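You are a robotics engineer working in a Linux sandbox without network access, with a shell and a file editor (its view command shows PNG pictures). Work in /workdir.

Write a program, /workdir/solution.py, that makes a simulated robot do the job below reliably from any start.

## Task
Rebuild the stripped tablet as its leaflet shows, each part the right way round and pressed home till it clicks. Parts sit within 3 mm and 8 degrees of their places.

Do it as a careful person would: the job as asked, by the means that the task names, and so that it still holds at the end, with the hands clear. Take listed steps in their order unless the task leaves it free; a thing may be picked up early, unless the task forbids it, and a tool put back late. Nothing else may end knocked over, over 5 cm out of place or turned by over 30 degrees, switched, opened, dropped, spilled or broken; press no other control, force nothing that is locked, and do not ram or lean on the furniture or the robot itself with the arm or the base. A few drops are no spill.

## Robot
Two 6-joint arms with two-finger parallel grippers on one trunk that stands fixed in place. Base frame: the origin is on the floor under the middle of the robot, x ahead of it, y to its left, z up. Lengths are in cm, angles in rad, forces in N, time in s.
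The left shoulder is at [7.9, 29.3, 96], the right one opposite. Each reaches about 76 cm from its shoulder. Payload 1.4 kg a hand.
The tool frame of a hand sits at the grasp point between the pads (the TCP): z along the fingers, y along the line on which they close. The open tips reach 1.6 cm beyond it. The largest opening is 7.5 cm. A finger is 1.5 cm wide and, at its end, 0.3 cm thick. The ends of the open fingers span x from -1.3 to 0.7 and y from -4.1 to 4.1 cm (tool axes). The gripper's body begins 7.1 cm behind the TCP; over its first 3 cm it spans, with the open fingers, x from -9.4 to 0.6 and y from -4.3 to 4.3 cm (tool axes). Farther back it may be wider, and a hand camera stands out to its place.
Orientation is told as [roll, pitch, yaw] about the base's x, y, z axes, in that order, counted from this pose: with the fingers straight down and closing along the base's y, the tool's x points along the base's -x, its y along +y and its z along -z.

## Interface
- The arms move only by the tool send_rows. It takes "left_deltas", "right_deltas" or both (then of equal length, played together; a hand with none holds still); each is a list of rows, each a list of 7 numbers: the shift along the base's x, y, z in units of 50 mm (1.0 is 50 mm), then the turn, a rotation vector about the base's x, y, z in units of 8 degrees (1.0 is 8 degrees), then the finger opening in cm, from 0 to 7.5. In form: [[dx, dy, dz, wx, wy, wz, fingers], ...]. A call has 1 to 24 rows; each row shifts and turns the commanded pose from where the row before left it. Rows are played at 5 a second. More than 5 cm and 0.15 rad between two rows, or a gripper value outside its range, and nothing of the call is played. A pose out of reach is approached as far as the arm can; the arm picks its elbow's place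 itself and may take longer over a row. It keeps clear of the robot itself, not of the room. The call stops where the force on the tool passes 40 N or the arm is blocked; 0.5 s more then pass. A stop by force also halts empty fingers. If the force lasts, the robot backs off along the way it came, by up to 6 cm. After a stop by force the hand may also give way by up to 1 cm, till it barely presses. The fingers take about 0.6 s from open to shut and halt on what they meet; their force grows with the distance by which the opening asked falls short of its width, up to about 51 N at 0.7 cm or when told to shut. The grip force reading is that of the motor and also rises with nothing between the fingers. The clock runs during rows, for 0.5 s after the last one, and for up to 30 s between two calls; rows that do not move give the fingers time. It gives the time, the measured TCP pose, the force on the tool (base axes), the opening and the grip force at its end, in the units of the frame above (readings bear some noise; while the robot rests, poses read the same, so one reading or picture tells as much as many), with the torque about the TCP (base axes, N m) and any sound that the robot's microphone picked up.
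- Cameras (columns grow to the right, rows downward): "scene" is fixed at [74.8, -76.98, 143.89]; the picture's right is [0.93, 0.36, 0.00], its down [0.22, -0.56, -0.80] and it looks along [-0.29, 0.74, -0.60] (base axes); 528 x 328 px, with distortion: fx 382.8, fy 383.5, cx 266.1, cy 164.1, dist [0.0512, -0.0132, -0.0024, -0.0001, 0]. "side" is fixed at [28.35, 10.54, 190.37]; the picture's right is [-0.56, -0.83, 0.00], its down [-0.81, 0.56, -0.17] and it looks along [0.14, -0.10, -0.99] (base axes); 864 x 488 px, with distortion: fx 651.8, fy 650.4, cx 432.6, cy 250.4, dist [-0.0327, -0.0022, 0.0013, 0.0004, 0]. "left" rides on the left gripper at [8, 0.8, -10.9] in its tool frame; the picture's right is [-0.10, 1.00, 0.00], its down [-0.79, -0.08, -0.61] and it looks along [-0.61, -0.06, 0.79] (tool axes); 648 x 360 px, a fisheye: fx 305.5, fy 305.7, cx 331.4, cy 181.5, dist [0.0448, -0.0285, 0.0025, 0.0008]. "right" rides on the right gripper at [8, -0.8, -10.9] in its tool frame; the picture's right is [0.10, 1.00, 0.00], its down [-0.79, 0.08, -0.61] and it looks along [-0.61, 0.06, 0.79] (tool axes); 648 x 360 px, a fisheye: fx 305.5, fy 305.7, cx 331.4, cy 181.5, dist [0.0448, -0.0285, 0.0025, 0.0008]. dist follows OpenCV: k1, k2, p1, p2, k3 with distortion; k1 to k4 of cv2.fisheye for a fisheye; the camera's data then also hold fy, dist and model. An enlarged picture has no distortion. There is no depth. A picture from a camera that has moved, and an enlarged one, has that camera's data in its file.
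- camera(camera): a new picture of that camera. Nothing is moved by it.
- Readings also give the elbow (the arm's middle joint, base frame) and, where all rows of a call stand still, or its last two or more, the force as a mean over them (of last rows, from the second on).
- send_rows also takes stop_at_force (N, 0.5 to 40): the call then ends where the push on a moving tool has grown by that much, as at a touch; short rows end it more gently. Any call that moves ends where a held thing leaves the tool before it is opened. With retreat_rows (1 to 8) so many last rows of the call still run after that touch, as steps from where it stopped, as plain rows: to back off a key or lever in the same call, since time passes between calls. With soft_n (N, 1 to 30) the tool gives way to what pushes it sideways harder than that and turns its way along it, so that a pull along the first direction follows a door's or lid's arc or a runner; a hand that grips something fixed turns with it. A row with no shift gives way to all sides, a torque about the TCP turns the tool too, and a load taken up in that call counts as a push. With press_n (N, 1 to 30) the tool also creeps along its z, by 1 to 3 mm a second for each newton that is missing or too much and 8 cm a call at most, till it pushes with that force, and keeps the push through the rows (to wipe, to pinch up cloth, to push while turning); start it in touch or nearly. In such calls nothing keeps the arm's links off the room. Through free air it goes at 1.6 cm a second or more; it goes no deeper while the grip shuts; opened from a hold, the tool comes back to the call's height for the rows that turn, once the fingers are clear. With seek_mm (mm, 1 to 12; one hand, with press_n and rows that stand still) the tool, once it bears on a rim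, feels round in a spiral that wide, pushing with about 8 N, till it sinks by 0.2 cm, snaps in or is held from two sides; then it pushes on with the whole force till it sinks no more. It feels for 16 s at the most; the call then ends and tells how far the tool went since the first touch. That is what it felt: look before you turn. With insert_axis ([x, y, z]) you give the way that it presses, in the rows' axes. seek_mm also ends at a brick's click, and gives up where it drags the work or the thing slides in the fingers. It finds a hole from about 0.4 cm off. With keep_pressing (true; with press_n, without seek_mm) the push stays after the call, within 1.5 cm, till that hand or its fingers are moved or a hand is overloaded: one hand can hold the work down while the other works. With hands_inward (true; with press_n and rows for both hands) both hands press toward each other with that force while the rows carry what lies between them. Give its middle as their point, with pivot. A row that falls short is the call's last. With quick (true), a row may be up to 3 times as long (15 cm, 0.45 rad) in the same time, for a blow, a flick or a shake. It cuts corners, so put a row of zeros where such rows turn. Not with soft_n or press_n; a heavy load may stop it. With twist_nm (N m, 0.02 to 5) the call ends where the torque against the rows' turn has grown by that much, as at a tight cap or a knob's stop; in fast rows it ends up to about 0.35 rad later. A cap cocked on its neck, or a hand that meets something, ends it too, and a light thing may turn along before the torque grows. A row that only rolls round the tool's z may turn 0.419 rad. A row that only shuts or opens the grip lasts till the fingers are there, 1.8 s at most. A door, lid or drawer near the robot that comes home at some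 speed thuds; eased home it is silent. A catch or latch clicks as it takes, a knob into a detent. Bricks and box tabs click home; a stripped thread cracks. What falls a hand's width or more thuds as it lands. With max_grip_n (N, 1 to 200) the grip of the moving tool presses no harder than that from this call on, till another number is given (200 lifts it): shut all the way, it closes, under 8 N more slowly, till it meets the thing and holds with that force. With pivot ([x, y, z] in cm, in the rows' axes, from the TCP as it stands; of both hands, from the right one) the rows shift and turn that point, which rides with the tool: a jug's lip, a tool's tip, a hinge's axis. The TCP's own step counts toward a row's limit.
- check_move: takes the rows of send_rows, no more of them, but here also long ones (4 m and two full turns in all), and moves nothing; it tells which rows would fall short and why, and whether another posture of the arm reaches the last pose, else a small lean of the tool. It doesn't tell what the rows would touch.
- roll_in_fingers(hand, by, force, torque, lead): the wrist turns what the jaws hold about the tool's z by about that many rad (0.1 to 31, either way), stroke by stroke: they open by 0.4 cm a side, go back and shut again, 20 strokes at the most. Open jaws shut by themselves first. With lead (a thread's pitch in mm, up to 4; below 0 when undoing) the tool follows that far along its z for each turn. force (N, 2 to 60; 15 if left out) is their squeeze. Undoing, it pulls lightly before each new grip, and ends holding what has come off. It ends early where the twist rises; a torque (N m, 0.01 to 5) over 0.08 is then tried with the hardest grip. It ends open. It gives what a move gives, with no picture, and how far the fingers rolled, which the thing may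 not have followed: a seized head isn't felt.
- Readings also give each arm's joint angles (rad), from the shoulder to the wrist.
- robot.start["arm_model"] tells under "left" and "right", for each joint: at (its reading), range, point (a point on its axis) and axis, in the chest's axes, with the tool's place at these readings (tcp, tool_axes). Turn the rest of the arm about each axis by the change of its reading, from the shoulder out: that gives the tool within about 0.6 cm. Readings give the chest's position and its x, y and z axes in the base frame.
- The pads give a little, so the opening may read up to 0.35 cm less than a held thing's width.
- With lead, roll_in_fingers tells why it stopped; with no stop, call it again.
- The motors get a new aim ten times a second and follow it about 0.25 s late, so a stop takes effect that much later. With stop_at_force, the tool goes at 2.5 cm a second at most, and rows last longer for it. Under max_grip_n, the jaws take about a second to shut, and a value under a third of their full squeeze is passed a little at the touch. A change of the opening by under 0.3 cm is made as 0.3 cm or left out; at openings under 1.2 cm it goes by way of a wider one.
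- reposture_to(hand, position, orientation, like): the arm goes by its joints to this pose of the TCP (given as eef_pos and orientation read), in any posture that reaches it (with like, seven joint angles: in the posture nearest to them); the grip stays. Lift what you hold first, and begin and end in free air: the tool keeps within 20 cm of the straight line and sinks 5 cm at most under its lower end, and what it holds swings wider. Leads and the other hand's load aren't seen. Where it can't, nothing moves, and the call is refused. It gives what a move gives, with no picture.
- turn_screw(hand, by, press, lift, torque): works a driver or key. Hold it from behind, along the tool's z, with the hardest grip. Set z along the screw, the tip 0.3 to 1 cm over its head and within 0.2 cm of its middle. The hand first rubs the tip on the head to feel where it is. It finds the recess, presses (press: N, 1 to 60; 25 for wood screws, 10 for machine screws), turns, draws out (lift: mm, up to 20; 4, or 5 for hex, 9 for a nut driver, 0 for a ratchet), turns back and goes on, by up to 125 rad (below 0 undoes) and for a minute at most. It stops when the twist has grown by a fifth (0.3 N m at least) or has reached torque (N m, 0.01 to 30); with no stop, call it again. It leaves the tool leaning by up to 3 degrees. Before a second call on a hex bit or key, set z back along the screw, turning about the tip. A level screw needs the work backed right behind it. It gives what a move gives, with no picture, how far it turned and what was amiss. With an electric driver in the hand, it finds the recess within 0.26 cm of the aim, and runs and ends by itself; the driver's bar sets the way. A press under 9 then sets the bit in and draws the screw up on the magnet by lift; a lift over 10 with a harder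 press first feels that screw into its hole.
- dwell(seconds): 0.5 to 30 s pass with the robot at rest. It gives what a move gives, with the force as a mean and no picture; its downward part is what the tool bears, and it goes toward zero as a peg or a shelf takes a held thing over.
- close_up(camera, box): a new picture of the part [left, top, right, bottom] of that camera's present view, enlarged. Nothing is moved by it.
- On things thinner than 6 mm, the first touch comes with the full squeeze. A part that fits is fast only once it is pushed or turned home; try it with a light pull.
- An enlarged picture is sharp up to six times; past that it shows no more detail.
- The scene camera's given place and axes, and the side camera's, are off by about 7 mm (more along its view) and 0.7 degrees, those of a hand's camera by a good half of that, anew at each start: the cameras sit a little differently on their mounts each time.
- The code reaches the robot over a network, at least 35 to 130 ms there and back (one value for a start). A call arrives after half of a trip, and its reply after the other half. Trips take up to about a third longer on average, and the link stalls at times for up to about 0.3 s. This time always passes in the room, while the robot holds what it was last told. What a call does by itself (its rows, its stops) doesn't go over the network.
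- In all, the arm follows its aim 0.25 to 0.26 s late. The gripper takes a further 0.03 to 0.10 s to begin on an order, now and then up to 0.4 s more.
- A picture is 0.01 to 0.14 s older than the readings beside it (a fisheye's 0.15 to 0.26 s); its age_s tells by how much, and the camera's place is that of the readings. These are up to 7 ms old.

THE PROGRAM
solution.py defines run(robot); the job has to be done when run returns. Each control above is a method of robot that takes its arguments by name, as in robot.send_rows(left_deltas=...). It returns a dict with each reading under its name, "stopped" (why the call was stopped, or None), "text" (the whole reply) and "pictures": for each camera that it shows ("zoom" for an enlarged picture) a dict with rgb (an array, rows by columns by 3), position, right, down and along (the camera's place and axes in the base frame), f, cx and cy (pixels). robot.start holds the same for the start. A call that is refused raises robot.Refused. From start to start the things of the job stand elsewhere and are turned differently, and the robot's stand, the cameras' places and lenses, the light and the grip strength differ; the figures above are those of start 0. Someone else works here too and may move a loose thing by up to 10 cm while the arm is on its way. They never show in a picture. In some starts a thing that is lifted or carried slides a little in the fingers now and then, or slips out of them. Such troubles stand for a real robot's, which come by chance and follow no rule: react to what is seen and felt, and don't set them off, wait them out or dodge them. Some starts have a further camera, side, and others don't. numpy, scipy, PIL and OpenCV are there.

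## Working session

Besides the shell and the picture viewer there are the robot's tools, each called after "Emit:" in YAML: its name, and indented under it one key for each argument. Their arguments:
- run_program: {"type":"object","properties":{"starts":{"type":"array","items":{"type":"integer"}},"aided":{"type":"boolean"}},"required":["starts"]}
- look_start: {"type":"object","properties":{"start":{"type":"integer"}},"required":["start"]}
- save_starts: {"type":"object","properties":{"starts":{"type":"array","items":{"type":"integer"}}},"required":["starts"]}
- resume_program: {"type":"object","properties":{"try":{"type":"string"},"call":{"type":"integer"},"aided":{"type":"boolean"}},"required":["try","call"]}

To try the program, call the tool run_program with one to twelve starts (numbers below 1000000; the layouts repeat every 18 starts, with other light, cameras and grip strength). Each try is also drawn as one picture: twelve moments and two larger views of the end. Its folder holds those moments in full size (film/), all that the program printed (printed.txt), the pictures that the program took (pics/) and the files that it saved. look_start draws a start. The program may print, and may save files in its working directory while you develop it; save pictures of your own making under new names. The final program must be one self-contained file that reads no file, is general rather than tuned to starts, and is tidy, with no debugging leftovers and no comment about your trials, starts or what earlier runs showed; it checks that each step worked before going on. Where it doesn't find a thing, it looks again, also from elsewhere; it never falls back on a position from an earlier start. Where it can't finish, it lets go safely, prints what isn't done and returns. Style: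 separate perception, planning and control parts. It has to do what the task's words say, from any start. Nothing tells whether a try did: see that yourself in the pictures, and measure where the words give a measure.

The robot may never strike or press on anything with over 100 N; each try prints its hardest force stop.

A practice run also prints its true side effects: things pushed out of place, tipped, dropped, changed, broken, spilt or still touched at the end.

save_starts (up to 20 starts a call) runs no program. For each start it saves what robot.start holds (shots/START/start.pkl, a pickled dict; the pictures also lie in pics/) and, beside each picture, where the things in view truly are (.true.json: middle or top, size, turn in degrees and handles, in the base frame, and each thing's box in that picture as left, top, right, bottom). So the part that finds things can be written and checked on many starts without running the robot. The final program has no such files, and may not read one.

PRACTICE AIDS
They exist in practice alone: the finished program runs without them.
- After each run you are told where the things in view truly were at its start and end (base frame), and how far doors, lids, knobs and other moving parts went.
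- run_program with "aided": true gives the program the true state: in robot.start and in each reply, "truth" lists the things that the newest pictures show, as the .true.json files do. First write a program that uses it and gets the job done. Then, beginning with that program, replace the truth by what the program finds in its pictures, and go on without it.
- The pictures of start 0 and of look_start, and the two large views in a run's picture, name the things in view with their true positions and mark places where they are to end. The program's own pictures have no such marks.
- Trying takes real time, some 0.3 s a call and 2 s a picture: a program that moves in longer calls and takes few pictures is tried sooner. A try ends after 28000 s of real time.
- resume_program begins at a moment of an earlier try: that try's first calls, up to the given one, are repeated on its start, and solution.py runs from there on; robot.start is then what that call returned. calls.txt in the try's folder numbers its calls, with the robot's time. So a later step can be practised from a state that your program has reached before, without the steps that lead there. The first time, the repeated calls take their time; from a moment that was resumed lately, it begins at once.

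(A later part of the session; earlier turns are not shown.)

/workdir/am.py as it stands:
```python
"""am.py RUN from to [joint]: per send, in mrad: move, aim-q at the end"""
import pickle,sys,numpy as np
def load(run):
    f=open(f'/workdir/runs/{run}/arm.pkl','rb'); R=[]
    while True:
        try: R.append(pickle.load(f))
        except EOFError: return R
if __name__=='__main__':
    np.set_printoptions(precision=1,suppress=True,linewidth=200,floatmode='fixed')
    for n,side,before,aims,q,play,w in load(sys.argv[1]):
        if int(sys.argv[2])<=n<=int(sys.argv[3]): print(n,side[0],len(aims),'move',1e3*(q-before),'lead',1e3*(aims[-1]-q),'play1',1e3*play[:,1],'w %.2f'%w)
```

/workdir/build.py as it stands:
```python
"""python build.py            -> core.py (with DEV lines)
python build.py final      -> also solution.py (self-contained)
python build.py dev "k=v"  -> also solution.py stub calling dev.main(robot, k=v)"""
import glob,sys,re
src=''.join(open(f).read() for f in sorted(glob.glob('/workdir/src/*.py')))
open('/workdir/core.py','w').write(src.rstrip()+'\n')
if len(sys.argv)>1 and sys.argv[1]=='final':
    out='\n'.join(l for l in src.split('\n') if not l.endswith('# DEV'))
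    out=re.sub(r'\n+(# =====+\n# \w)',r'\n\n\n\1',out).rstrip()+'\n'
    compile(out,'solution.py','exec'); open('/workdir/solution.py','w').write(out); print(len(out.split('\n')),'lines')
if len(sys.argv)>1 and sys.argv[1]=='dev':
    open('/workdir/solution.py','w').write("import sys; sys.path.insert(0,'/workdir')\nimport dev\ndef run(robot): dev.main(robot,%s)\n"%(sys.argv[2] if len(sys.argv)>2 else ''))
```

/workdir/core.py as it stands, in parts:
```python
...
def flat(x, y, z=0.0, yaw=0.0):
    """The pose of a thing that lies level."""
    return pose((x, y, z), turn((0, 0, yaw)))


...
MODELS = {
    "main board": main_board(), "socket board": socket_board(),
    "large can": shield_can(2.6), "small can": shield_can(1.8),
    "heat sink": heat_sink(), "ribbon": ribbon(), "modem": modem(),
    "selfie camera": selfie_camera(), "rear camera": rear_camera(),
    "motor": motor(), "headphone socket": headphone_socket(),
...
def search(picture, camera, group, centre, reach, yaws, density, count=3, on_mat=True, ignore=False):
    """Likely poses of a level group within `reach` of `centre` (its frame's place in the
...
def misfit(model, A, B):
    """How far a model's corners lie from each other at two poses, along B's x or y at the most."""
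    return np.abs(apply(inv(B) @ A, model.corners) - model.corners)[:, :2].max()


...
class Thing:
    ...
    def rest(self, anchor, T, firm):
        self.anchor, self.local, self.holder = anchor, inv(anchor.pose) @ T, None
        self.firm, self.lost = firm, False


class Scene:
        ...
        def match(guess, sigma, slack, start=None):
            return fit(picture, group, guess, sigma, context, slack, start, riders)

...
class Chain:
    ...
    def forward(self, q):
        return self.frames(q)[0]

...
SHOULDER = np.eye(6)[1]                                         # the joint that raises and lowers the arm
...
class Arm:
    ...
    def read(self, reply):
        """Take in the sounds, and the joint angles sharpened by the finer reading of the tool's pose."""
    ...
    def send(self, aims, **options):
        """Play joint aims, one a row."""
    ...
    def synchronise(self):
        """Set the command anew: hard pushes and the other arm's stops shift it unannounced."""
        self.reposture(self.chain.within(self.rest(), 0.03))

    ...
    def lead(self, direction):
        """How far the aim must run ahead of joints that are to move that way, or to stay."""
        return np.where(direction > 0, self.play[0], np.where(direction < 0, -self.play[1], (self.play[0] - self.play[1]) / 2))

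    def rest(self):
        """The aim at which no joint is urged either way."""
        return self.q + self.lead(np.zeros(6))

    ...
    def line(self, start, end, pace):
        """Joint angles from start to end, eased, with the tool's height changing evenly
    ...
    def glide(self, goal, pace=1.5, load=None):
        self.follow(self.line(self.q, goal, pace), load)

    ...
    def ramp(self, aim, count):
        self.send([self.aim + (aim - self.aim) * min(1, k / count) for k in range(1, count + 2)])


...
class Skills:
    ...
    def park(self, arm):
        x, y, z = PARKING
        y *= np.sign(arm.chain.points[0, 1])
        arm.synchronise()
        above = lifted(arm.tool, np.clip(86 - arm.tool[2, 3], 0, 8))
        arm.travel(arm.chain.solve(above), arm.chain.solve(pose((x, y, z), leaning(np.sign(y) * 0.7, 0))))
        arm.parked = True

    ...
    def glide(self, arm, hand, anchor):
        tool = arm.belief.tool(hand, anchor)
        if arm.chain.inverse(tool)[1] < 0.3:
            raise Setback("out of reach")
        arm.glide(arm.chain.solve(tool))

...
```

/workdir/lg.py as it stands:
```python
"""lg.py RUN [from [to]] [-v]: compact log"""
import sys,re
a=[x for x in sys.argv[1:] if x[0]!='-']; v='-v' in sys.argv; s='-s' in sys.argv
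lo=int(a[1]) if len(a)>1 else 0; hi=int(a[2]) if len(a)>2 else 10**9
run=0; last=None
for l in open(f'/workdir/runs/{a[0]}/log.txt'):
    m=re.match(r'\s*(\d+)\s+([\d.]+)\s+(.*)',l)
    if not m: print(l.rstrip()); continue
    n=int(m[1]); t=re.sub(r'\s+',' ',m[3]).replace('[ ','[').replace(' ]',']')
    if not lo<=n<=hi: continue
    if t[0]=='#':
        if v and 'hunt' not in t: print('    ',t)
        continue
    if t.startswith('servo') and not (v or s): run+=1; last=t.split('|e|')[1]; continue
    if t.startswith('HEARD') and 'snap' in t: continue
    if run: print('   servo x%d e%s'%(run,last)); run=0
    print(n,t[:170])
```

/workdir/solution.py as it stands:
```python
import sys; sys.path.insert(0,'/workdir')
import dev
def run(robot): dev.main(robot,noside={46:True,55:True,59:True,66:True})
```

View /workdir/v/b.png

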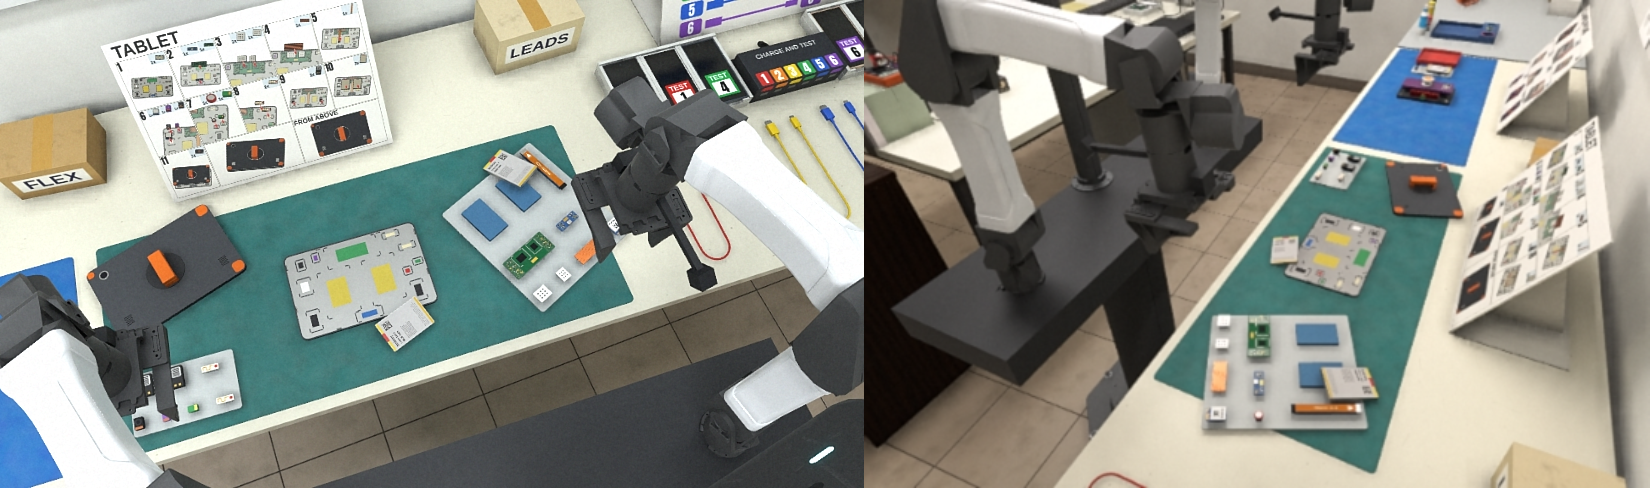

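View /workdir/v/a.png

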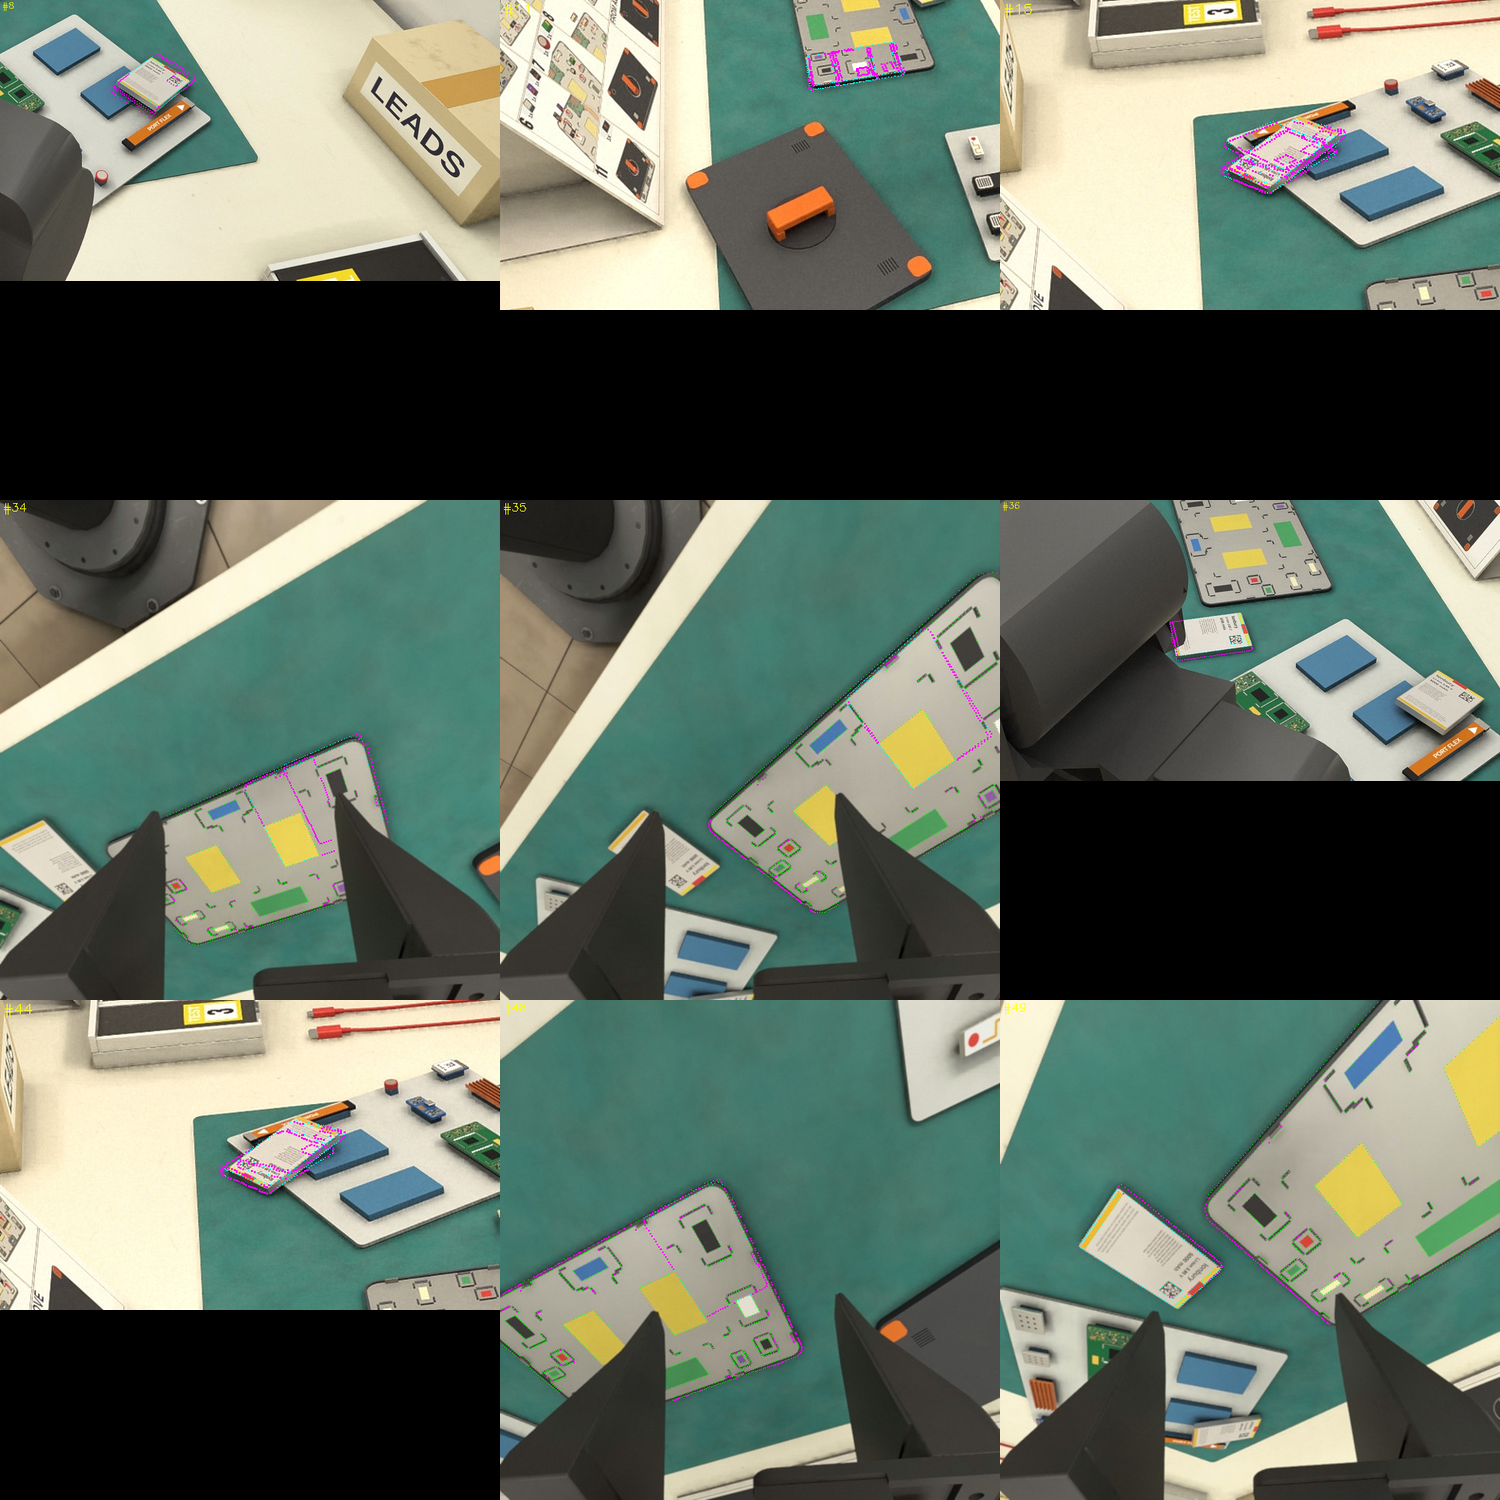

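```bash
cd /workdir && cat t36.py | head -40; python lg.py 032_start57 100 125 | awk '!s[$0]++' | head -20; echo; python lg.py 032_start67 1186 1460
```

```text
"""t36.py RUN... [-p pic,pic] [-v]: replay the hunts that ended in 'found' against the truth"""
import dev,core,time,re,sys,multiprocessing as mp
from dev import *
from show import loadtr
class S: pass
SPY[0]=S(); cv2.setNumThreads(1)
def cases(run):
    ck=last=None; out=[]; pics=[]
    for l in open(run+'/log.txt'):
        m=re.match(r'\s*(\d+)\s+[\d.]+\s+(.*)',l)
        if not m: continue
        x=m[2]
        if x.startswith('CHECKPOINT') and 'lost' in x: ck=int(x.split()[1]); pics=[]
        if x.startswith('#') and 'hunt' in x: pics.append(int(x.split()[0][1:]))
        if x.startswith('FIND True'):
            P=np.array(re.search(r'\[(.*?)\]',x)[1].split(),float); tr=[(np.hypot(*(np.array(eval('['+a+']'))-P)[:2]),int(t)) for a,t in re.findall(r'\[([^\[\]]*?,.*?)\] yaw \S+ tilt (\d+)',x)]
            tr=[t for t in sorted(tr) if t[0]<3.5]
            out.append((run,ck,pics[-1],P,tr[0][1] if tr else None))
    return out
def one(c):
    run,ck,k,P,tilt=c
    J,n,N0=U(open(f'{run}/ck/{ck}.pkl','rb')).load(); p,d,fits=loadtr(run,k); sg=[f for f in fits if f[0]=='sight']
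    kind=[f for f in fits if f[0].startswith('hunt')][0][1][0][0]; th=[t for t in J.scene.things if t.lost and t.kind==kind][0]
    if not d['side']: return None
    arm=next(a for a in J.arms if a.side==d['side']); sg=[f for f in sg if f[3]>.55]
    cam=J.scene.bases[sg[-1][1][0][0]].pose@inv(sg[-1][1][0][1]) if sg else arm.belief.hand(d['q'],J.scene.nearest_anchor(pose(P)))@arm.mount
    t0=time.time(); f=J.scene.hunt(p,cam,th,P,5.); dt=time.time()-t0
    got=(f[0][0],np.degrees(tilt_of(f[0][1])),np.hypot(*(apply(f[0][1],th.model.middle)-P)[:2])) if f else (0,0,0)
    ok=got[0]<.58 if tilt is None else got[0]>=.58 and abs(got[1]-tilt)<20 and got[2]<1.5
    return ok,'%s %s:%d %s true %s -> q %.2f tilt %.0f off %.1f %.0fs | '%('ok ' if ok else 'BAD',run[-2:],k,kind[:8],tilt,*got,dt)+' '.join('%.2f/%.0f'%(q,np.degrees(tilt_of(T))) for q,T in f[1:5]),got[0],tilt
if __name__=='__main__':
    a=sys.argv[1:]; only=set(map(int,a[a.index('-p')+1].split(','))) if '-p' in a else None
    C=[c for r in a if 'start' in r for c in cases('runs/'+r) if not only or c[2] in only]
    R=[r for r in (mp.Pool(2).map(one,C,1) if len(C)>1 else map(one,C)) if r]
    for ok,t,q,tilt in R:
        if not ok or '-v' in a or (q<.72 if tilt is not None else q>.5): print(t)
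    print(sum(r[0] for r in R),'of',len(R))
103 found battery 0.81 [57.748 17.702 74.15] yaw -180 tilt 0
103 == clear battery [37.086 -13.854 74.445]
103 SETBACK the battery is out of reach
103 shell at [0. 0. 0. 0. 0. 0.]
103 slide shell right spot [0. -3. 0.02] shift [-4.457 -0.031 0.] pitch 10
   servo x2 e 0.7
117 went [-4.769 -0.132 -0.065] hand turned [0.003 0.015 0.001] lag [0.028 0.038 0.055 0.071 -0.041 0.03]
121 SETBACK the shell or a tray has moved
121 shell at [-0.349 -3.126 0. 0. 0. 0.058]
121 CHECKPOINT 121 == fit main board pics 53 real 315s cpu 53s
121 route right cost 1.3 + 0.6 pitch 20 at [2.05 -0. -0.12] w 4.0 open 5.0 6.0 final tilt 0.00

1186 DONE battery [0.006 0.019 0. 0. 0. -0.001] 
1186 CHECKPOINT 1186 == fit battery pics 372 real 1735s cpu 133s
1186 route left cost 1.1 + 0.8 pitch 20 at [-0. -1.85 0.24] w 5.6 open 6.1 7.5 final tilt 0.00
   servo x7 e 0.9
1210 closed w 5.55 tips at [-0.012 -2.041 0.212]
1216 SLID [-0.004 -0.052 0.142 0.004 -0.001 -0.]
   servo x2 e 1.1
1223 landed [-0.031 0.026 0.026 -0.005 0.005 0.] gap -0.01 drop 0.00
1227 lies [0.04 0.045 0. 0. 0. 0.029]
   servo x2 e 0.4
1238 pushed 12 lag 5.8 tip [0.075 -0.099 0.27]
1240 HEARD heard: pop
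   servo x1 e 1.1
1250 pushed 12 lag 5.7 tip [-0.163 -0.384 0.181]
1251 pushed 18 lag 8.0 tip [-0.188 -0.394 0.09]
1253 HEARD heard: pop
1255 refasten socket board
   servo x2 e 0.3
1266 pushed 12 lag 4.2 tip [0.032 -0.42 0.342]
1267 pushed 18 lag 5.9 tip [0.017 -0.436 0.332]
1268 pushed 24 lag 7.6 tip [0.047 -0.4 0.348]
1269 pushed 30 lag 9.4 tip [0.063 -0.405 0.348]
1272 refasten ribbon
   servo x2 e 1.1
1283 pushed 12 lag 4.9 tip [-0.018 -0.169 0.037]
1284 pushed 18 lag 6.9 tip [-0.033 -0.182 0.011]
1285 pushed 24 lag 8.9 tip [-0.041 -0.198 0.019]
1286 pushed 30 lag 10.8 tip [-0.028 -0.179 0.005]
1290 refasten motor
   servo x1 e 0.6
1299 pushed 12 lag 6.6 tip [-0.028 -0.155 0.336]
1300 pushed 18 lag 9.3 tip [-0.066 -0.199 0.294]
1301 pushed 24 lag 11.9 tip [-0.099 -0.221 0.303]
1302 pushed 30 lag 14.6 tip [-0.106 -0.234 0.293]
1307 DONE battery [0.009 0.032 0. 0. 0. 0.023] TRUE tablet battery [44.9, -0.3, 75.0] yaw -89.0 tilt 0 z [74.7, 75.4]
1307 CHECKPOINT 1307 == fit cover pics 400 real 1909s cpu 141s
1307 route left cost 0.8 + 0.2 pitch 20 at [0. 1.295 1.9] w 2.4 open 3.4 4.359999999999999 [-28.01 0.096 0.07 -0. -0. -1.73] tilt 0.00
   servo x8 e 1.1
1333 closed w 2.36 tips at [-0.015 1.497 1.179]
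   servo x3 e 0.6
1350 landed [0.102 -0.086 0.184 0.003 -0.012 0.004] gap 0.02 drop 0.00
1354 lies [-0.444 -0.151 0.068 -0.007 0.001 0.023]
1354 route left cost 0.3 + 0.1 pitch 10 at [-0. -0.4 1.9] w 2.4 open 3.4 4.359999999999999 final tilt 0.00
   servo x4 e 0.3
1370 closed w 2.36 tips at [0.009 -0.482 1.899]
1380 watch [0.045 0.035 5.657 -0.006 0.008 0.008] 
1382 watch [-0.013 0.066 1.069 0.003 0.005 -0.005] 
   servo x1 e 7.0
1384 watch [0.309 0.27 0.989 0.009 -0.008 -0.] 
   servo x1 e 2.6
1386 watch [0.144 0.24 0.982 0.009 -0.001 -0.003] 
   servo x1 e 1.4
1388 watch [0.223 0.313 0.987 0.012 -0.004 0.003] 
   servo x1 e 1.7
1390 watch [0.125 0.209 0.98 0.008 -0. -0.003] 
   servo x1 e 1.9
1392 watch [0.202 0.28 0.979 0.011 -0.003 0.004] 
   servo x1 e 1.6
1394 watch [0.159 0.278 0.978 0.011 -0.002 -0.005] 
   servo x1 e 1.5
1397 watch [0.038 0.074 0.444 0.001 0.004 -0.005] 
1397 landed [0.037 0.073 0.202 0.001 0.004 -0.005] gap 0.14 drop 0.00
1400 watch [-0.006 0.016 0.426 -0.001 0.006 -0.005] 
1400 landed [-0.007 0.017 0.186 -0.001 0.006 -0.005] gap 0.11 drop 0.00
1404 watch [0. 0.013 0.249 0. 0.002 -0.005] 
1404 lies [0. 0.013 0.009 0. 0.002 -0.005]
   servo x2 e 0.2
1417 pushed 12 lag 4.8 tip [0.054 0.095 2.889]
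1418 pushed 18 lag 6.9 tip [0.049 0.086 2.881]
1419 pushed 24 lag 9.0 tip [0.04 0.08 2.887]
1420 pushed 30 lag 11.1 tip [0.027 0.088 2.834]
1422 HEARD heard: pop
1428 watch [-0.01 0.006 0.255 0.001 0.002 -0.004] 
   servo x2 e 0.4
1442 pushed 12 lag 3.8 tip [-7.9 -2.933 0.55]
1443 pushed 18 lag 5.3 tip [-7.906 -2.949 0.522]
1444 pushed 24 lag 6.9 tip [-7.911 -2.956 0.524]
1445 pushed 30 lag 8.4 tip [-7.922 -2.975 0.524]
1446 pushed 36 lag 10.0 tip [-7.924 -2.979 0.549]
1453 watch [-0.028 -0.009 0.246 0.001 0.002 -0.004] 
```

```bash
cd /workdir && python lg.py 032_start55 1028 1137; echo; python lg.py 032_start46 227 522 | cut -c1-200; grep -c HEARD runs/032_start*/log.txt | tr '\n' ' '; grep -h WAY runs/032_start*/log.txt | awk '{print $5,$6,$4}' | sort | tr '\n' ';'
```

```text
1028 DONE battery [0.007 0.022 0. 0. 0. -0.008] 
1028 CHECKPOINT 1028 == fit battery pics 321 real 1513s cpu 114s
1028 route left cost 0.1 + 0.8 pitch 10 at [-0. -0.4 0.24] w 5.6 open 6.1 7.5 final tilt 0.00
1031 SETBACK the battery can't be taken as planned
1031 route left cost 2.2 + 0.8 pitch 28 at [-0. -1.759 0.24] w 5.6 open 6.1 7.5 final tilt 0.00
   servo x4 e 0.7
1046 closed w 5.51 tips at [-0.004 -1.528 0.117]
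   servo x4 e 0.6
1062 landed [-0.025 -0.015 0.132 -0.001 -0.003 -0.001] gap 0.12 drop 0.00
1066 lies [0.04 0.023 0. 0. 0. 0.029]
   servo x2 e 0.3
1077 pushed 12 lag 4.0 tip [-0.077 -0.094 0.436]
1078 pushed 18 lag 5.5 tip [-0.062 -0.075 0.367]
1080 HEARD heard: pop
1083 route right cost 2.3 + 0.8 pitch 10 at [-0. -3.6 0.24] w 5.6 open 6.1 6.199999999999999 final tilt 0.00
   servo x3 e 0.4
1098 closed w 5.54 tips at [0.009 -3.62 0.188]
   servo x5 e 0.9
1117 landed [0.03 -0.004 0.019 -0. -0.001 -0.001] gap 0.01 drop 0.00
1121 lies [0.03 0.027 0. 0. 0. -0.001]
   servo x2 e 0.5
1132 pushed 12 lag 5.4 tip [0.02 -0.178 0.475]
1133 pushed 18 lag 7.5 tip [-0.012 -0.167 0.372]
1137 DONE battery [0.006 0.015 0. 0. 0. -0.001] TRUE tablet battery [37.7, 4.1, 74.9] yaw -90.0 tilt 0 z [74.6, 75.2]
1137 CHECKPOINT 1137 == fit cover pics 355 real 1670s cpu 128s
1137 route left cost 0.0 + 0.1 pitch 10 at [-0. -0.4 1.9] w 2.4 open 3.4 4.359999999999999 final tilt 0.00

227 DONE large can [0.025 -0.009 0. 0. 0. -0.014] TRUE large shield can [44.5, 9.4, 75.0] yaw -90.0 tilt 0 z [74.8, 75.1]
227 CHECKPOINT 227 == fit small can pics 83 real 391s cpu 33s
227 route right cost 0.6 + 0.1 pitch 20 at [0.25 -0. -0.12] w 2.2 open 3.2 4.17 final tilt 0.00
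   servo x3 e 0.8
242 closed w 2.11 tips at [0.197 -0.008 -0.315]
   servo x14 e 1.2
294 landed [-0.18 0.123 0.141 -0.018 -0.007 0.007] gap 0.12 drop 0.33
   servo x9 e 0.8
320 landed [-0.099 0.089 -0.01 -0.024 -0.004 -0.] gap -0.04 drop 0.33
326 lies [-0.198 0.159 0. 0. 0. 0.001]
   servo x1 e 0.9
335 pushed 12 lag 7.5 tip [0.178 -0.268 0.078]
336 pushed 18 lag 10.6 tip [0.168 -0.256 0.1]
337 pushed 24 lag 13.7 tip [0.176 -0.264 0.082]
338 STOPPED send_rows stopped in row 5 (right hand): the arm was blocked (hand on something outside); the commanded pose is now the measured one
340 SETBACK stopped in row 5 (right hand): the arm was blocked (hand on something outside); the commanded pose is now the measured one
340 route left cost 0.2 + 0.2 pitch 10 at [-0.4 0. -0.12] w 2.2 open 3.2 4.17 final tilt 0.00
   servo x2 e 0.4
356 closed w 2.11 tips at [-0.416 0.01 -0.012]
   servo x4 e 0.7
373 landed [0.093 0.104 0.341 0.003 -0.013 -0.002] gap 0.33 drop 0.01
376 landed [0.081 0.083 0.307 0.003 -0.011 -0.001] gap 0.29 drop 0.01
379 landed [0.023 0.004 0.136 -0.002 -0.011 -0.001] gap 0.12 drop 0.01
383 lies [0.024 0.002 0. 0. 0. -0.003]
   servo x2 e 0.5
394 pushed 12 lag 4.7 tip [-0.063 -0.283 0.194]
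395 pushed 18 lag 6.5 tip [-0.071 -0.295 0.072]
399 DONE small can [0.037 -0.014 0. 0. 0. -0.034] TRUE small shield can [44.5, 6.2, 75.0] yaw -90.0 tilt 0 z [74.8, 75.1]
399 CHECKPOINT 399 == fit heat sink pics 132 real 629s cpu 40s
399 route right cost 0.7 + 0.9 pitch 20 at [0.25 -0. -0.12] w 2.2 open 3.2 4.2 final tilt 0.00
   servo x3 e 0.3
414 closed w 2.13 tips at [0.171 -0.004 -0.156]
   servo x9 e 1.3
447 landed [-0.639 0.775 0.812 -0.001 0.011 0.006] gap 0.78 drop 0.00
450 landed [-0.729 0.878 0.186 -0.005 0.008 0.008] gap 0.16 drop 0.00
453 JUMP [-0.299 -0.243 -0.197 0.006 -0.008 -0.002] doubt 0.09
455 landed [-1.006 1.173 0.618 0.006 0.019 0.005] gap 0.56 drop 0.00
   servo x2 e 6.3
465 JUMP [-0.475 -0.321 -0.384 0.012 -0.012 -0.005] doubt 0.08
   servo x3 e 2.4
479 SETBACK right hand out of reach, approached as far as the arm can: row 1 (row 1: the arm can't take that pose from this posture; short by 1.7 cm and 0.017 rad)
479 route right cost 0.0 + 4.1 pitch 19 at [0.145 -0.019 -0.161] w 2.3 open 3.3 None final tilt 0.00
482 JUMP [-1.479 -1.321 0.384 -0.028 0.002 -0.087] doubt 0.12
484 JUMP [-1.487 -1.307 0.396 -0.028 0.002 -0.085] doubt 0.12
   servo x3 e 1.1
495 landed [-0.156 -0.053 -0.073 -0.023 -0.005 -0.001] gap -0.11 drop 0.00
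500 lies [-0.063 -0.036 0. 0. 0. -0.002]
   servo x3 e 0.7
516 pushed 12 lag 7.7 tip [-0.084 -0.112 0.018]
517 pushed 18 lag 10.5 tip [-0.043 -0.153 -0.082]
522 DONE heat sink [0.019 0.016 0. 0. 0. -0.012] TRUE copper heat sink [43.2, 6.4, 75.3] yaw -96.0 tilt 0 z [75.1, 75.4]
522 CHECKPOINT 522 == fit ribbon pics 168 real 833s cpu 50s
522 route right cost 0.0 + 0.1 pitch 10 at [-0. -0.4 0.] w 1.4 open 2.4 3.4 final tilt 0.00
runs/032_start46/log.txt:18 runs/032_start48/log.txt:16 runs/032_start55/log.txt:20 runs/032_start57/log.txt:18 runs/032_start58/log.txt:18 runs/032_start59/log.txt:18 runs/032_start60/log.txt:18 runs/032_start64/log.txt:18 runs/032_start65/log.txt:18 runs/032_start66/log.txt:16 runs/032_start67/log.txt:23 runs/032_start71/log.txt:18 cover  0.00;cover  0.00;cover  0.00;cover  0.00;modem  0.09;modem  0.10;
```

```bash
cd /workdir && cat > t51.py <<'E'
import glob,re,numpy as np,collections,sys
from core import *
rows=[]
for d in sorted(glob.glob('runs/0[23][0-9]_start*')):
    if d[5:8]<'027': continue
    try: L=open(d+'/log.txt').read().split('\n')
    except: continue
    kind=None; cur=None; final=False
    for l in L:
        m=re.match(r'\s*(\d+)\s+([\d.]+)\s+(.*)',l)
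        if not m: continue
        x=m[3]
        if '== fit' in x: kind=re.search(r'== fit (.*?) pics',x)[1]; cur=None
        if x.startswith('route'): final='final' in x; cur=None
        if x.startswith('lies') and kind and final:
            v=np.array(re.search(r'\[(.*?)\]',x)[1].split(),float); off=misfit(MODELS[kind],flat(v[0],v[1],0,v[5]),np.eye(4))
            cur=[kind,off,'',d[5:],m[1],v]; rows.append(cur)
        if cur:
            if x.startswith('pushed 12'): cur[2]+='p'
            if 'HEARD' in x: cur[2]+='S' if 'snap' in x else 'X' if 'pop' in x else ''
for lo,hi in ((0,.06),(.06,.09),(.09,.11),(.11,.13),(.13,.15),(.15,.18),(.18,.22),(.22,.35)):
    R=[r for r in rows if lo<=r[1]<hi and r[2]]
    good=[r for r in R if r[2] in('S','Sp','pS')]
    print(lo,hi,len(R),'good',len(good),'bad:',[(r[0][:8],round(r[1],2),r[2],r[3][:3]+r[3][-2:]) for r in R if r not in [None] and r[2] not in('S','Sp','pS')])
    if lo>=.13: print('     good',collections.Counter(r[0] for r in good))
print([(r[3],r[4],round(r[5][5],3)) for r in rows if r[0]=='battery' and abs(r[5][5])>.012], sum(r[0]=='battery' for r in rows))
E
python t51.py
```

```text
0 0.06 402 good 397 bad: [('cover', np.float64(0.05), 'pppp', '03146'), ('cover', np.float64(0.03), 'pppp', '03146'), ('cover', np.float64(0.04), 'pppp', '03146'), ('cover', np.float64(0.04), 'pppp', '03146'), ('cover', np.float64(0.03), 'ppp', '03146')]
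0.06 0.09 42 good 40 bad: [('cover', np.float64(0.09), 'pppp', '03146'), ('cover', np.float64(0.07), 'pSXpppS', '03267')]
0.09 0.11 11 good 11 bad: []
0.11 0.13 9 good 9 bad: []
0.13 0.15 3 good 3 bad: []
     good Counter({'heat sink': 2, 'headphone socket': 1})
0.15 0.18 7 good 2 bad: [('main boa', np.float64(0.16), 'pSX', '03138'), ('main boa', np.float64(0.16), 'pSX', '03148'), ('battery', np.float64(0.17), 'SpXppp', '03149'), ('battery', np.float64(0.16), 'pSX', '03255'), ('battery', np.float64(0.16), 'SpXpSXppp', '03267')]
     good Counter({'ribbon': 1, 'heat sink': 1})
0.18 0.22 8 good 6 bad: [('socket b', np.float64(0.21), 'p', '03147'), ('small ca', np.float64(0.2), 'p', '03246')]
     good Counter({'ribbon': 3, 'socket board': 1, 'main board': 1, 'cover': 1})
0.22 0.35 2 good 1 bad: [('heat sin', np.float64(0.28), 'p', '03039')]
     good Counter({'main board': 1})
[('031_start49', '1354', np.float64(0.029)), ('032_start55', '1066', np.float64(0.029)), ('032_start67', '1227', np.float64(0.029))] 57
```

```bash
cd /workdir && cat t34.py | head -20; python t34.py 032_start46 440 480 | cut -c1-190; python lg.py 032_start46 414 480 -s
```

```text
import sys,pickle
from core import *
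from am import load
np.set_printoptions(precision=2,suppress=True,linewidth=200)
st=pickle.load(open('shots/0/start.pkl','rb')); ch={s:Chain(st,s) for s in ('left','right')}
print(ch['right'].limits.T)
for n,side,before,aims,q,play,w in load(sys.argv[1]):
    if int(sys.argv[2])<=n<=int(sys.argv[3]):
        T=ch[side].forward(q); print(n,side[0],len(aims),'q',q,'aim-q',aims[-1]-q,'tool',T[:3,3],'z',T[:3,2],'wr',apply(T,WRIST),'room %.1f'%ch[side].inverse(T)[1])
[[-2.58 -1.54  0.24 -1.54  0.03 -2.06]
 [ 3.02  2.06  3.05  1.54  3.11  2.06]]
440 r 4 q [ 0.75  1.29  0.59  0.98  1.26 -0.86] aim-q [-0.    0.02  0.01  0.   -0.   -0.  ] tool [46.19  9.89 77.84] z [-0.01  0.4  -0.91] wr [45.97  7.17 94.8 ] room 0.8
441 r 1 q [ 0.75  1.28  0.59  0.98  1.26 -0.86] aim-q [-0. -0. -0.  0. -0. -0.] tool [46.22  9.9  77.9 ] z [-0.01  0.41 -0.91] wr [45.97  7.18 94.85] room 0.8
443 r 3 q [ 0.75  1.28  0.59  1.05  1.26 -0.86] aim-q [-0.    0.01 -0.03  0.03  0.   -0.  ] tool [44.96  8.78 77.66] z [-0.06  0.36 -0.93] wr [45.61  6.84 94.71] room 0.8
445 r 4 q [ 0.75  1.3   0.57  1.06  1.26 -0.86] aim-q [-0.    0.03 -0.01  0.01 -0.   -0.  ] tool [44.96  8.78 77.27] z [-0.06  0.36 -0.93] wr [45.67  6.89 94.33] room 0.7
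446 r 1 q [ 0.75  1.31  0.53  1.07  1.26 -0.86] aim-q [-0.   -0.01  0.04 -0.01 -0.   -0.  ] tool [45.44  9.22 78.16] z [-0.04  0.38 -0.93] wr [45.85  7.06 95.19] room 0.5
448 r 5 q [ 0.75  1.34  0.48  1.09  1.26 -0.86] aim-q [-0.    0.02  0.01  0.    0.   -0.  ] tool [45.48  9.25 77.35] z [-0.05  0.37 -0.93] wr [45.99  7.19 94.39] room 0.4
449 r 1 q [ 0.75  1.35  0.46  1.1   1.26 -0.86] aim-q [-0.   -0.01  0.01 -0.01 -0.   -0.  ] tool [45.57  9.32 77.57] z [-0.05  0.37 -0.93] wr [46.03  7.23 94.61] room 0.3
451 r 4 q [ 0.75  1.36  0.46  1.1   1.26 -0.86] aim-q [-0.    0.04 -0.04  0.03 -0.   -0.  ] tool [45.58  9.31 77.22] z [-0.05  0.37 -0.93] wr [46.05  7.25 94.26] room 0.3
452 r 1 q [ 0.75  1.36  0.42  1.11  1.26 -0.86] aim-q [-0.   -0.    0.03 -0.01  0.   -0.  ] tool [46.    9.73 78.3 ] z [-0.03  0.39 -0.92] wr [46.17  7.36 95.31] room 0.2
456 r 3 q [ 0.75  1.36  0.42  1.12  1.26 -0.86] aim-q [-0.   -0.01 -0.03  0.01 -0.   -0.  ] tool [45.82  9.56 78.35] z [-0.04  0.38 -0.92] wr [46.12  7.31 95.37] room 0.2
457 r 1 q [ 0.75  1.36  0.38  1.13  1.26 -0.86] aim-q [-0.   -0.    0.03 -0.01 -0.   -0.  ] tool [46.2   9.89 79.17] z [-0.02  0.39 -0.92] wr [46.21  7.39 96.16] room 0.1
459 r 5 q [ 0.75  1.38  0.36  1.14  1.26 -0.86] aim-q [-0.    0.06 -0.07  0.04 -0.   -0.  ] tool [46.2   9.89 78.74] z [-0.02  0.39 -0.92] wr [46.26  7.44 95.74] room 0.1
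460 r 8 q [ 0.75  1.42  0.34  1.14  1.26 -0.86] aim-q [-0.    0.05  0.02  0.    0.   -0.  ] tool [46.    9.76 77.14] z [-0.04  0.38 -0.92] wr [46.32  7.5  94.16] room 0.1
461 r 1 q [ 0.75  1.42  0.32  1.15  1.26 -0.86] aim-q [-0.    0.    0.01 -0.   -0.   -0.  ] tool [46.21  9.94 77.64] z [-0.03  0.39 -0.92] wr [46.37  7.54 94.64] room 0.0
463 r 4 q [ 0.75  1.42  0.28  1.16  1.26 -0.86] aim-q [-0.   -0.   -0.03  0.03 -0.   -0.  ] tool [46.53 10.21 78.69] z [-0.01  0.4  -0.92] wr [46.41  7.58 95.66] room 0.0
464 r 1 q [ 0.75  1.42  0.31  1.16  1.26 -0.86] aim-q [-0.    0.   -0.03  0.01 -0.   -0.  ] tool [46.08  9.8  77.68] z [-0.03  0.38 -0.92] wr [46.32  7.5  94.7 ] room 0.0
468 r 4 q [ 0.75  1.41  0.28  1.18  1.26 -0.86] aim-q [-0.    0.   -0.02  0.02  0.   -0.  ] tool [46.42 10.13 79.11] z [-0.02  0.4  -0.92] wr [46.35  7.53 96.08] room 0.0
469 r 1 q [ 0.75  1.41  0.28  1.18  1.26 -0.86] aim-q [-0.    0.01 -0.01  0.   -0.   -0.  ] tool [46.41 10.13 79.08] z [-0.02  0.4  -0.92] wr [46.35  7.53 96.05] room 0.0
471 r 5 q [ 0.75  1.42  0.32  1.16  1.26 -0.86] aim-q [-0.    0.06 -0.07  0.04  0.   -0.  ] tool [45.81  9.57 77.21] z [-0.04  0.37 -0.93] wr [46.26  7.45 94.25] room 0.0
472 r 6 q [ 0.75  1.44  0.3   1.17  1.26 -0.86] aim-q [-0.    0.07  0.02 -0.01 -0.   -0.  ] tool [45.78  9.53 77.05] z [-0.05  0.37 -0.93] wr [46.27  7.45 94.09] room 0.0
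473 r 4 q [ 0.75  1.44  0.31  1.17  1.26 -0.86] aim-q [-0.    0.08 -0.01  0.   -0.   -0.  ] tool [45.77  9.54 77.04] z [-0.05  0.37 -0.93] wr [46.27  7.45 94.08] room 0.0
474 r 5 q [ 0.75  1.46  0.27  1.19  1.26 -0.86] aim-q [-0.    0.08  0.04 -0.02  0.   -0.  ] tool [45.75  9.54 77.  ] z [-0.05  0.37 -0.93] wr [46.28  7.46 94.04] room 0.0
475 r 1 q [ 0.75  1.45  0.27  1.19  1.26 -0.86] aim-q [-0.    0.02 -0.01  0.   -0.   -0.  ] tool [45.78  9.58 77.22] z [-0.05  0.37 -0.93] wr [46.28  7.46 94.25] room 0.0
414 closed w 2.13 tips at [0.171 -0.004 -0.156]
421 servo [0.347 -0.194 0.014 -0.01 0.007] z -0.20 |e| 5.4
423 servo [-0.106 0.199 -0.011 -0.003 -0.002] z 0.24 |e| 3.0
426 servo [-0.152 0.235 0.001 -0.001 -0.005] z -0.26 |e| 3.8
429 servo [-0.357 0.563 -0.007 0.004 -0.004] z 0.85 |e| 9.0
433 servo [-0.324 0.528 -0.006 0. -0.005] z -0.27 |e| 8.3
436 servo [-0.473 0.743 -0.012 0.003 -0.004] z 0.43 |e| 11.9
439 servo [-0.836 1.205 -0.024 0.022 -0.004] z 0.49 |e| 19.8
442 servo [-0.967 1.391 -0.028 0.023 -0.003] z -0.16 |e| 22.8
444 servo [0.075 -0.015 0.025 -0.025 -0.007] z -0.29 |e| 1.3
447 landed [-0.639 0.775 0.812 -0.001 0.011 0.006] gap 0.78 drop 0.00
450 landed [-0.729 0.878 0.186 -0.005 0.008 0.008] gap 0.16 drop 0.00
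453 JUMP [-0.299 -0.243 -0.197 0.006 -0.008 -0.002] doubt 0.09
455 landed [-1.006 1.173 0.618 0.006 0.019 0.005] gap 0.56 drop 0.00
458 servo [-0.248 0.498 -0.014 0.003 -0.007] z 0.85 |e| 7.5
462 servo [-0.169 0.436 -0.029 -0.002 -0.004] z -0.61 |e| 6.3
465 JUMP [-0.475 -0.321 -0.384 0.012 -0.012 -0.005] doubt 0.08
467 servo [-0.1 0.329 -0.027 -0.007 -0.003] z -0.57 |e| 4.7
470 servo [-0.231 0.495 -0.021 0.011 -0.009] z 0.90 |e| 7.4
476 servo [0.011 0.176 -0.016 -0.006 -0.007] z -0.88 |e| 2.4
479 SETBACK right hand out of reach, approached as far as the arm can: row 1 (row 1: the arm can't take that pose from this posture; short by 1.7 cm and 0.017 rad)
479 route right cost 0.0 + 4.1 pitch 19 at [0.145 -0.019 -0.161] w 2.3 open 3.3 None final tilt 0.00
```

```bash
cd /workdir && cat > hk_kick.py <<'E'
arm=job.arms[1]; job.park(job.arms[0])
out=[]
for elbow in (0.5,0.65,0.85):
    for n in (1,3,8):
        q=np.array([0.3,1.33-elbow*0.5,elbow,0,1.45,-0.3]); q[3]=np.pi-0.33-q[1]-q[2]
        while arm.chain.forward(q)[2,3]<86: q[1]-=0.02; q[3]+=0.02
        arm.synchronise(); arm.glide(q+np.array([0,-.1,.2,0,0,0]),3.0); arm.glide(q); arm.ramp(arm.rest(),8)
        q0=arm.q; line='elbow %.2f n %d: '%(arm.q[2],n)
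        for way in (1,1,-1,-1):
            a=arm.q; arm.send([arm.aim+(a+arm.lead(way*SHOULDER)+way*0.015*SHOULDER-arm.aim)*min(1,k/n) for k in range(1,n+2)])
            b=arm.q; r=arm.rest(); arm.send([arm.aim+(r-arm.aim)*k/n for k in range(1,n+1)])
            line+=' | %s %s'%(((b-a)*1000)[1:4].round(),((arm.q-b)*1000)[1:4].round())
        print(line.replace('.',' ').replace('  ',' ').replace('  ',' '))
E
python build.py dev "hook='hk_kick.py'"
```

```text
(no output)
```

Emit:
run_program:
  starts: [46,48]
  aided: true

```text
start 46: the program ran to its end; ended at 177 s after 110 calls; force stops 0; side effects: none; picture: runs/033_start46/film.png
truly, at the start (base frame, cm): tablet main board middle [34.0, -19.3, 75.6], turned -82.0 degrees; tablet socket board middle [35.4, -29.0, 75.7], turned -82.0 degrees; large shield can middle [27.1, -16.8, 75.5], turned -82.0 degrees; small shield can middle [27.8, -22.0, 75.5], turned -82.0 degrees; copper heat sink middle [28.8, -28.6, 75.5], turned -82.0 degrees; tablet ribbon middle [46.3, -32.1, 75.6], turned -82.0 degrees; rear camera middle [23.2, 46.9, 75.8], turned -89.0 degrees; selfie camera middle [23.3, 42.7, 75.7], turned -89.0 degrees; modem middle [29.8, -35.4, 75.6], turned -82.0 degrees; headphone socket middle [23.3, 38.3, 75.7], turned -89.0 degrees; vibration motor middle [36.3, -34.8, 75.6], turned -82.0 degrees; antenna middle [23.4, 33.1, 75.7], turned -89.0 degrees; antenna middle [29.1, 34.8, 75.7], turned -89.0 degrees; tablet speaker middle [29.0, 45.2, 75.8], turned -89.0 degrees; tablet speaker middle [29.1, 40.2, 75.8], turned -89.0 degrees; tablet battery middle [54.2, 4.8, 74.5], turned -64.0 degrees
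truly, at the end (base frame, cm): tablet main board middle [34.0, -19.3, 75.6], turned -82.0 degrees; tablet socket board middle [35.4, -29.0, 75.7], turned -82.0 degrees; large shield can middle [27.1, -16.8, 75.5], turned -82.0 degrees; small shield can middle [27.8, -22.0, 75.5], turned -82.0 degrees; copper heat sink middle [28.8, -28.6, 75.5], turned -82.0 degrees; tablet ribbon middle [46.3, -32.1, 75.6], turned -82.0 degrees; rear camera middle [23.2, 46.9, 75.8], turned -89.0 degrees; selfie camera middle [23.3, 42.7, 75.7], turned -89.0 degrees; modem middle [29.8, -35.4, 75.6], turned -82.0 degrees; headphone socket middle [23.3, 38.3, 75.7], turned -89.0 degrees; vibration motor middle [36.3, -34.8, 75.6], turned -82.0 degrees; antenna middle [23.4, 33.1, 75.7], turned -89.0 degrees; antenna middle [29.1, 34.8, 75.7], turned -89.0 degrees; tablet speaker middle [29.0, 45.2, 75.8], turned -89.0 degrees; tablet speaker middle [29.1, 40.2, 75.8], turned -89.0 degrees; tablet battery middle [54.2, 4.8, 74.5], turned -64.0 degrees
elbow 0 52 n 1: | [ 2 28 -7 ] [-1 5 1 ] | [18 20 -6 ] [-1 0 -0 ] | [-17 12 1 ] [ 1 1 -1 ] | [-1 -1 1 ] [ 1 1 -1 ]
elbow 0 45 n 3: | [28 -9 -2 ] [-1 16 0 ] | [28 -3 0 ] [ 5 14 3 ] | [ -1 -28 11 ] [ -8 -22 1 ] | [-29 24 2 ] [ -8 55 -19 ]
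elbow 0 53 n 8: | [11 11 -2 ] [ 17 -40 26 ] | [22 -1 -2 ] [ 7 4 11 ] | [ 0 -61 29 ] [-0 -7 2 ] | [ 9 -59 49 ] [ -9 -20 6 ]
elbow 0 64 n 1: | [14 1 -1 ] [ 0 -14 5 ] | [ 1 19 -2 ] [-2 7 0 ] | [-18 9 1 ] [ 0 2 -1 ] | [-34 15 1 ] [1 5 0 ]
elbow 0 65 n 3: | [16 2 0 ] [ -1 -17 3 ] | [14 2 -1 ] [ 2 -9 2 ] | [-2 -2 1 ] [-5 9 -1 ] | [-14 -2 0 ] [-6 12 -1 ]
elbow 0 62 n 8: | [ 4 2 -1 ] [ 5 -2 1 ] | [ 6 16 -5 ] [ 0 -4 1 ] | [-19 -6 4 ] [ 1 8 -1 ] | [-5 -5 1 ] [-1 3 -1 ]
elbow 0 83 n 1: | [15 -2 -1 ] [ 6 -6 1 ] | [ 32 -19 7 ] [ 1 -29 9 ] | [ -2 -18 3 ] [ 1 1 -0 ] | [-13 -2 0 ] [ 2 -9 0 ]
elbow 0 85 n 3: | [10 2 -1 ] [ 2 -2 1 ] | [10 1 -1 ] [ 4 -2 0 ] | [-21 -1 1 ] [ 1 1 -1 ] | [-26 0 1 ] [ 0 1 -1 ]
elbow 0 83 n 8: | [10 2 -1 ] [-1 1 0 ] | [ 8 3 -0 ] [ 1 -2 1 ] | [-17 -1 0 ] [ 1 -0 -1 ] | [-12 -0 0 ] [-9 2 -0 ]
calls 110 pics 0 clock 177 real 102 cpu 1

start 48: the program ran to its end; ended at 120 s after 78 calls; force stops 0; side effects: none; picture: runs/033_start48/film.png
truly, at the start (base frame, cm): tablet main board middle [43.5, -16.3, 75.6], turned -65.0 degrees; tablet socket board middle [47.6, -25.2, 75.7], turned -65.0 degrees; large shield can middle [36.1, -16.0, 75.5], turned -65.0 degrees; small shield can middle [38.3, -20.7, 75.5], turned -65.0 degrees; copper heat sink middle [41.2, -26.7, 75.5], turned -65.0 degrees; tablet ribbon middle [59.0, -25.0, 75.6], turned -65.0 degrees; rear camera middle [34.8, 52.6, 75.8], turned -91.0 degrees; selfie camera middle [34.8, 48.4, 75.7], turned -91.0 degrees; modem middle [44.1, -33.0, 75.6], turned -65.0 degrees; headphone socket middle [34.7, 44.0, 75.7], turned -91.0 degrees; vibration motor middle [50.1, -30.5, 75.6], turned -65.0 degrees; antenna middle [34.6, 38.8, 75.7], turned -91.0 degrees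; antenna middle [40.4, 40.2, 75.7], turned -91.0 degrees; tablet speaker middle [40.5, 50.6, 75.8], turned -91.0 degrees; tablet speaker middle [40.5, 45.6, 75.8], turned -91.0 degrees; tablet battery middle [38.3, 7.8, 74.9], turned 20.0 degrees
truly, at the end (base frame, cm): tablet main board middle [43.5, -16.3, 75.6], turned -65.0 degrees; tablet socket board middle [47.6, -25.2, 75.7], turned -65.0 degrees; large shield can middle [36.1, -16.0, 75.5], turned -65.0 degrees; small shield can middle [38.3, -20.7, 75.5], turned -65.0 degrees; copper heat sink middle [41.2, -26.7, 75.5], turned -65.0 degrees; tablet ribbon middle [59.0, -25.0, 75.6], turned -65.0 degrees; rear camera middle [34.8, 52.6, 75.8], turned -91.0 degrees; selfie camera middle [34.8, 48.4, 75.7], turned -91.0 degrees; modem middle [44.1, -33.0, 75.6], turned -65.0 degrees; headphone socket middle [34.7, 44.0, 75.7], turned -91.0 degrees; vibration motor middle [50.1, -30.5, 75.6], turned -65.0 degrees; antenna middle [34.6, 38.8, 75.7], turned -91.0 degrees; antenna middle [40.4, 40.2, 75.7], turned -91.0 degrees; tablet speaker middle [40.5, 50.6, 75.8], turned -91.0 degrees; tablet speaker middle [40.5, 45.6, 75.8], turned -91.0 degrees; tablet battery middle [38.3, 7.8, 74.9], turned 20.0 degrees
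elbow 0 46 n 1: | [28 -1 17 ] [ 10 -34 12 ] | [ 30 -25 29 ] [-22 46 -31 ] | [-16 4 14 ] [-48 44 -37 ] | [ 13 -35 20 ] [-9 9 -3 ]
elbow 0 45 n 3: | [ 14 -12 15 ] [ 42 -45 37 ] | [-55 107 -74 ] [ 0 36 -16 ] | [-49 85 -45 ] [-17 28 -16 ] | [-12 23 -14 ] [-8 18 -8 ]
elbow 0 48 n 8: | [18 -9 11 ] [ 28 -32 22 ] | [-12 54 -18 ] [-21 34 -27 ] | [-37 35 -23 ] [-18 15 -15 ] | [-10 14 -2 ] [ 2 -7 4 ]
elbow 0 57 n 1: | [-2 11 -1 ] [-2 4 -3 ] | [ 11 -15 9 ] [ 8 -17 7 ] | [-19 35 -19 ] [-21 47 -23 ] | [-17 38 -17 ] [-10 28 -8 ]
elbow 0 66 n 3: | [-1 12 -1 ] [ 3 -7 3 ] | [-1 11 -5 ] [ 3 -7 3 ] | [-18 29 -16 ] [-4 9 -3 ] | [-1 -8 3 ] [-1 2 -1 ]
elbow 0 61 n 8: | [ 35 -39 20 ] [ 6 11 2 ] | [ 34 -30 20 ] [ 20 -49 21 ] | [ 15 -91 51 ] [-3 15 1 ] | [ 22 -83 55 ] [-59 90 -53 ]
    self.follow(self.line(self.q, goal, pace), load)
    ~~~~~~~~~~~^^^^^^^^^^^^^^^^^^^^^^^^^^^^^^^^^^^^^
  File "/workdir/core.py", line 1772, in follow
    self.send(aims + aims[-1:])
    ~~~~~~~~~^^^^^^^^^^^^^^^^^^
  File "/workdir/core.py", line 1714, in send
    raise Setback(trouble)
core.Setback: stopped in row 9 (right hand): the arm was blocked; the commanded pose is now the measured one

calls 78 pics 0 clock 120 real 71 cpu 1
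```

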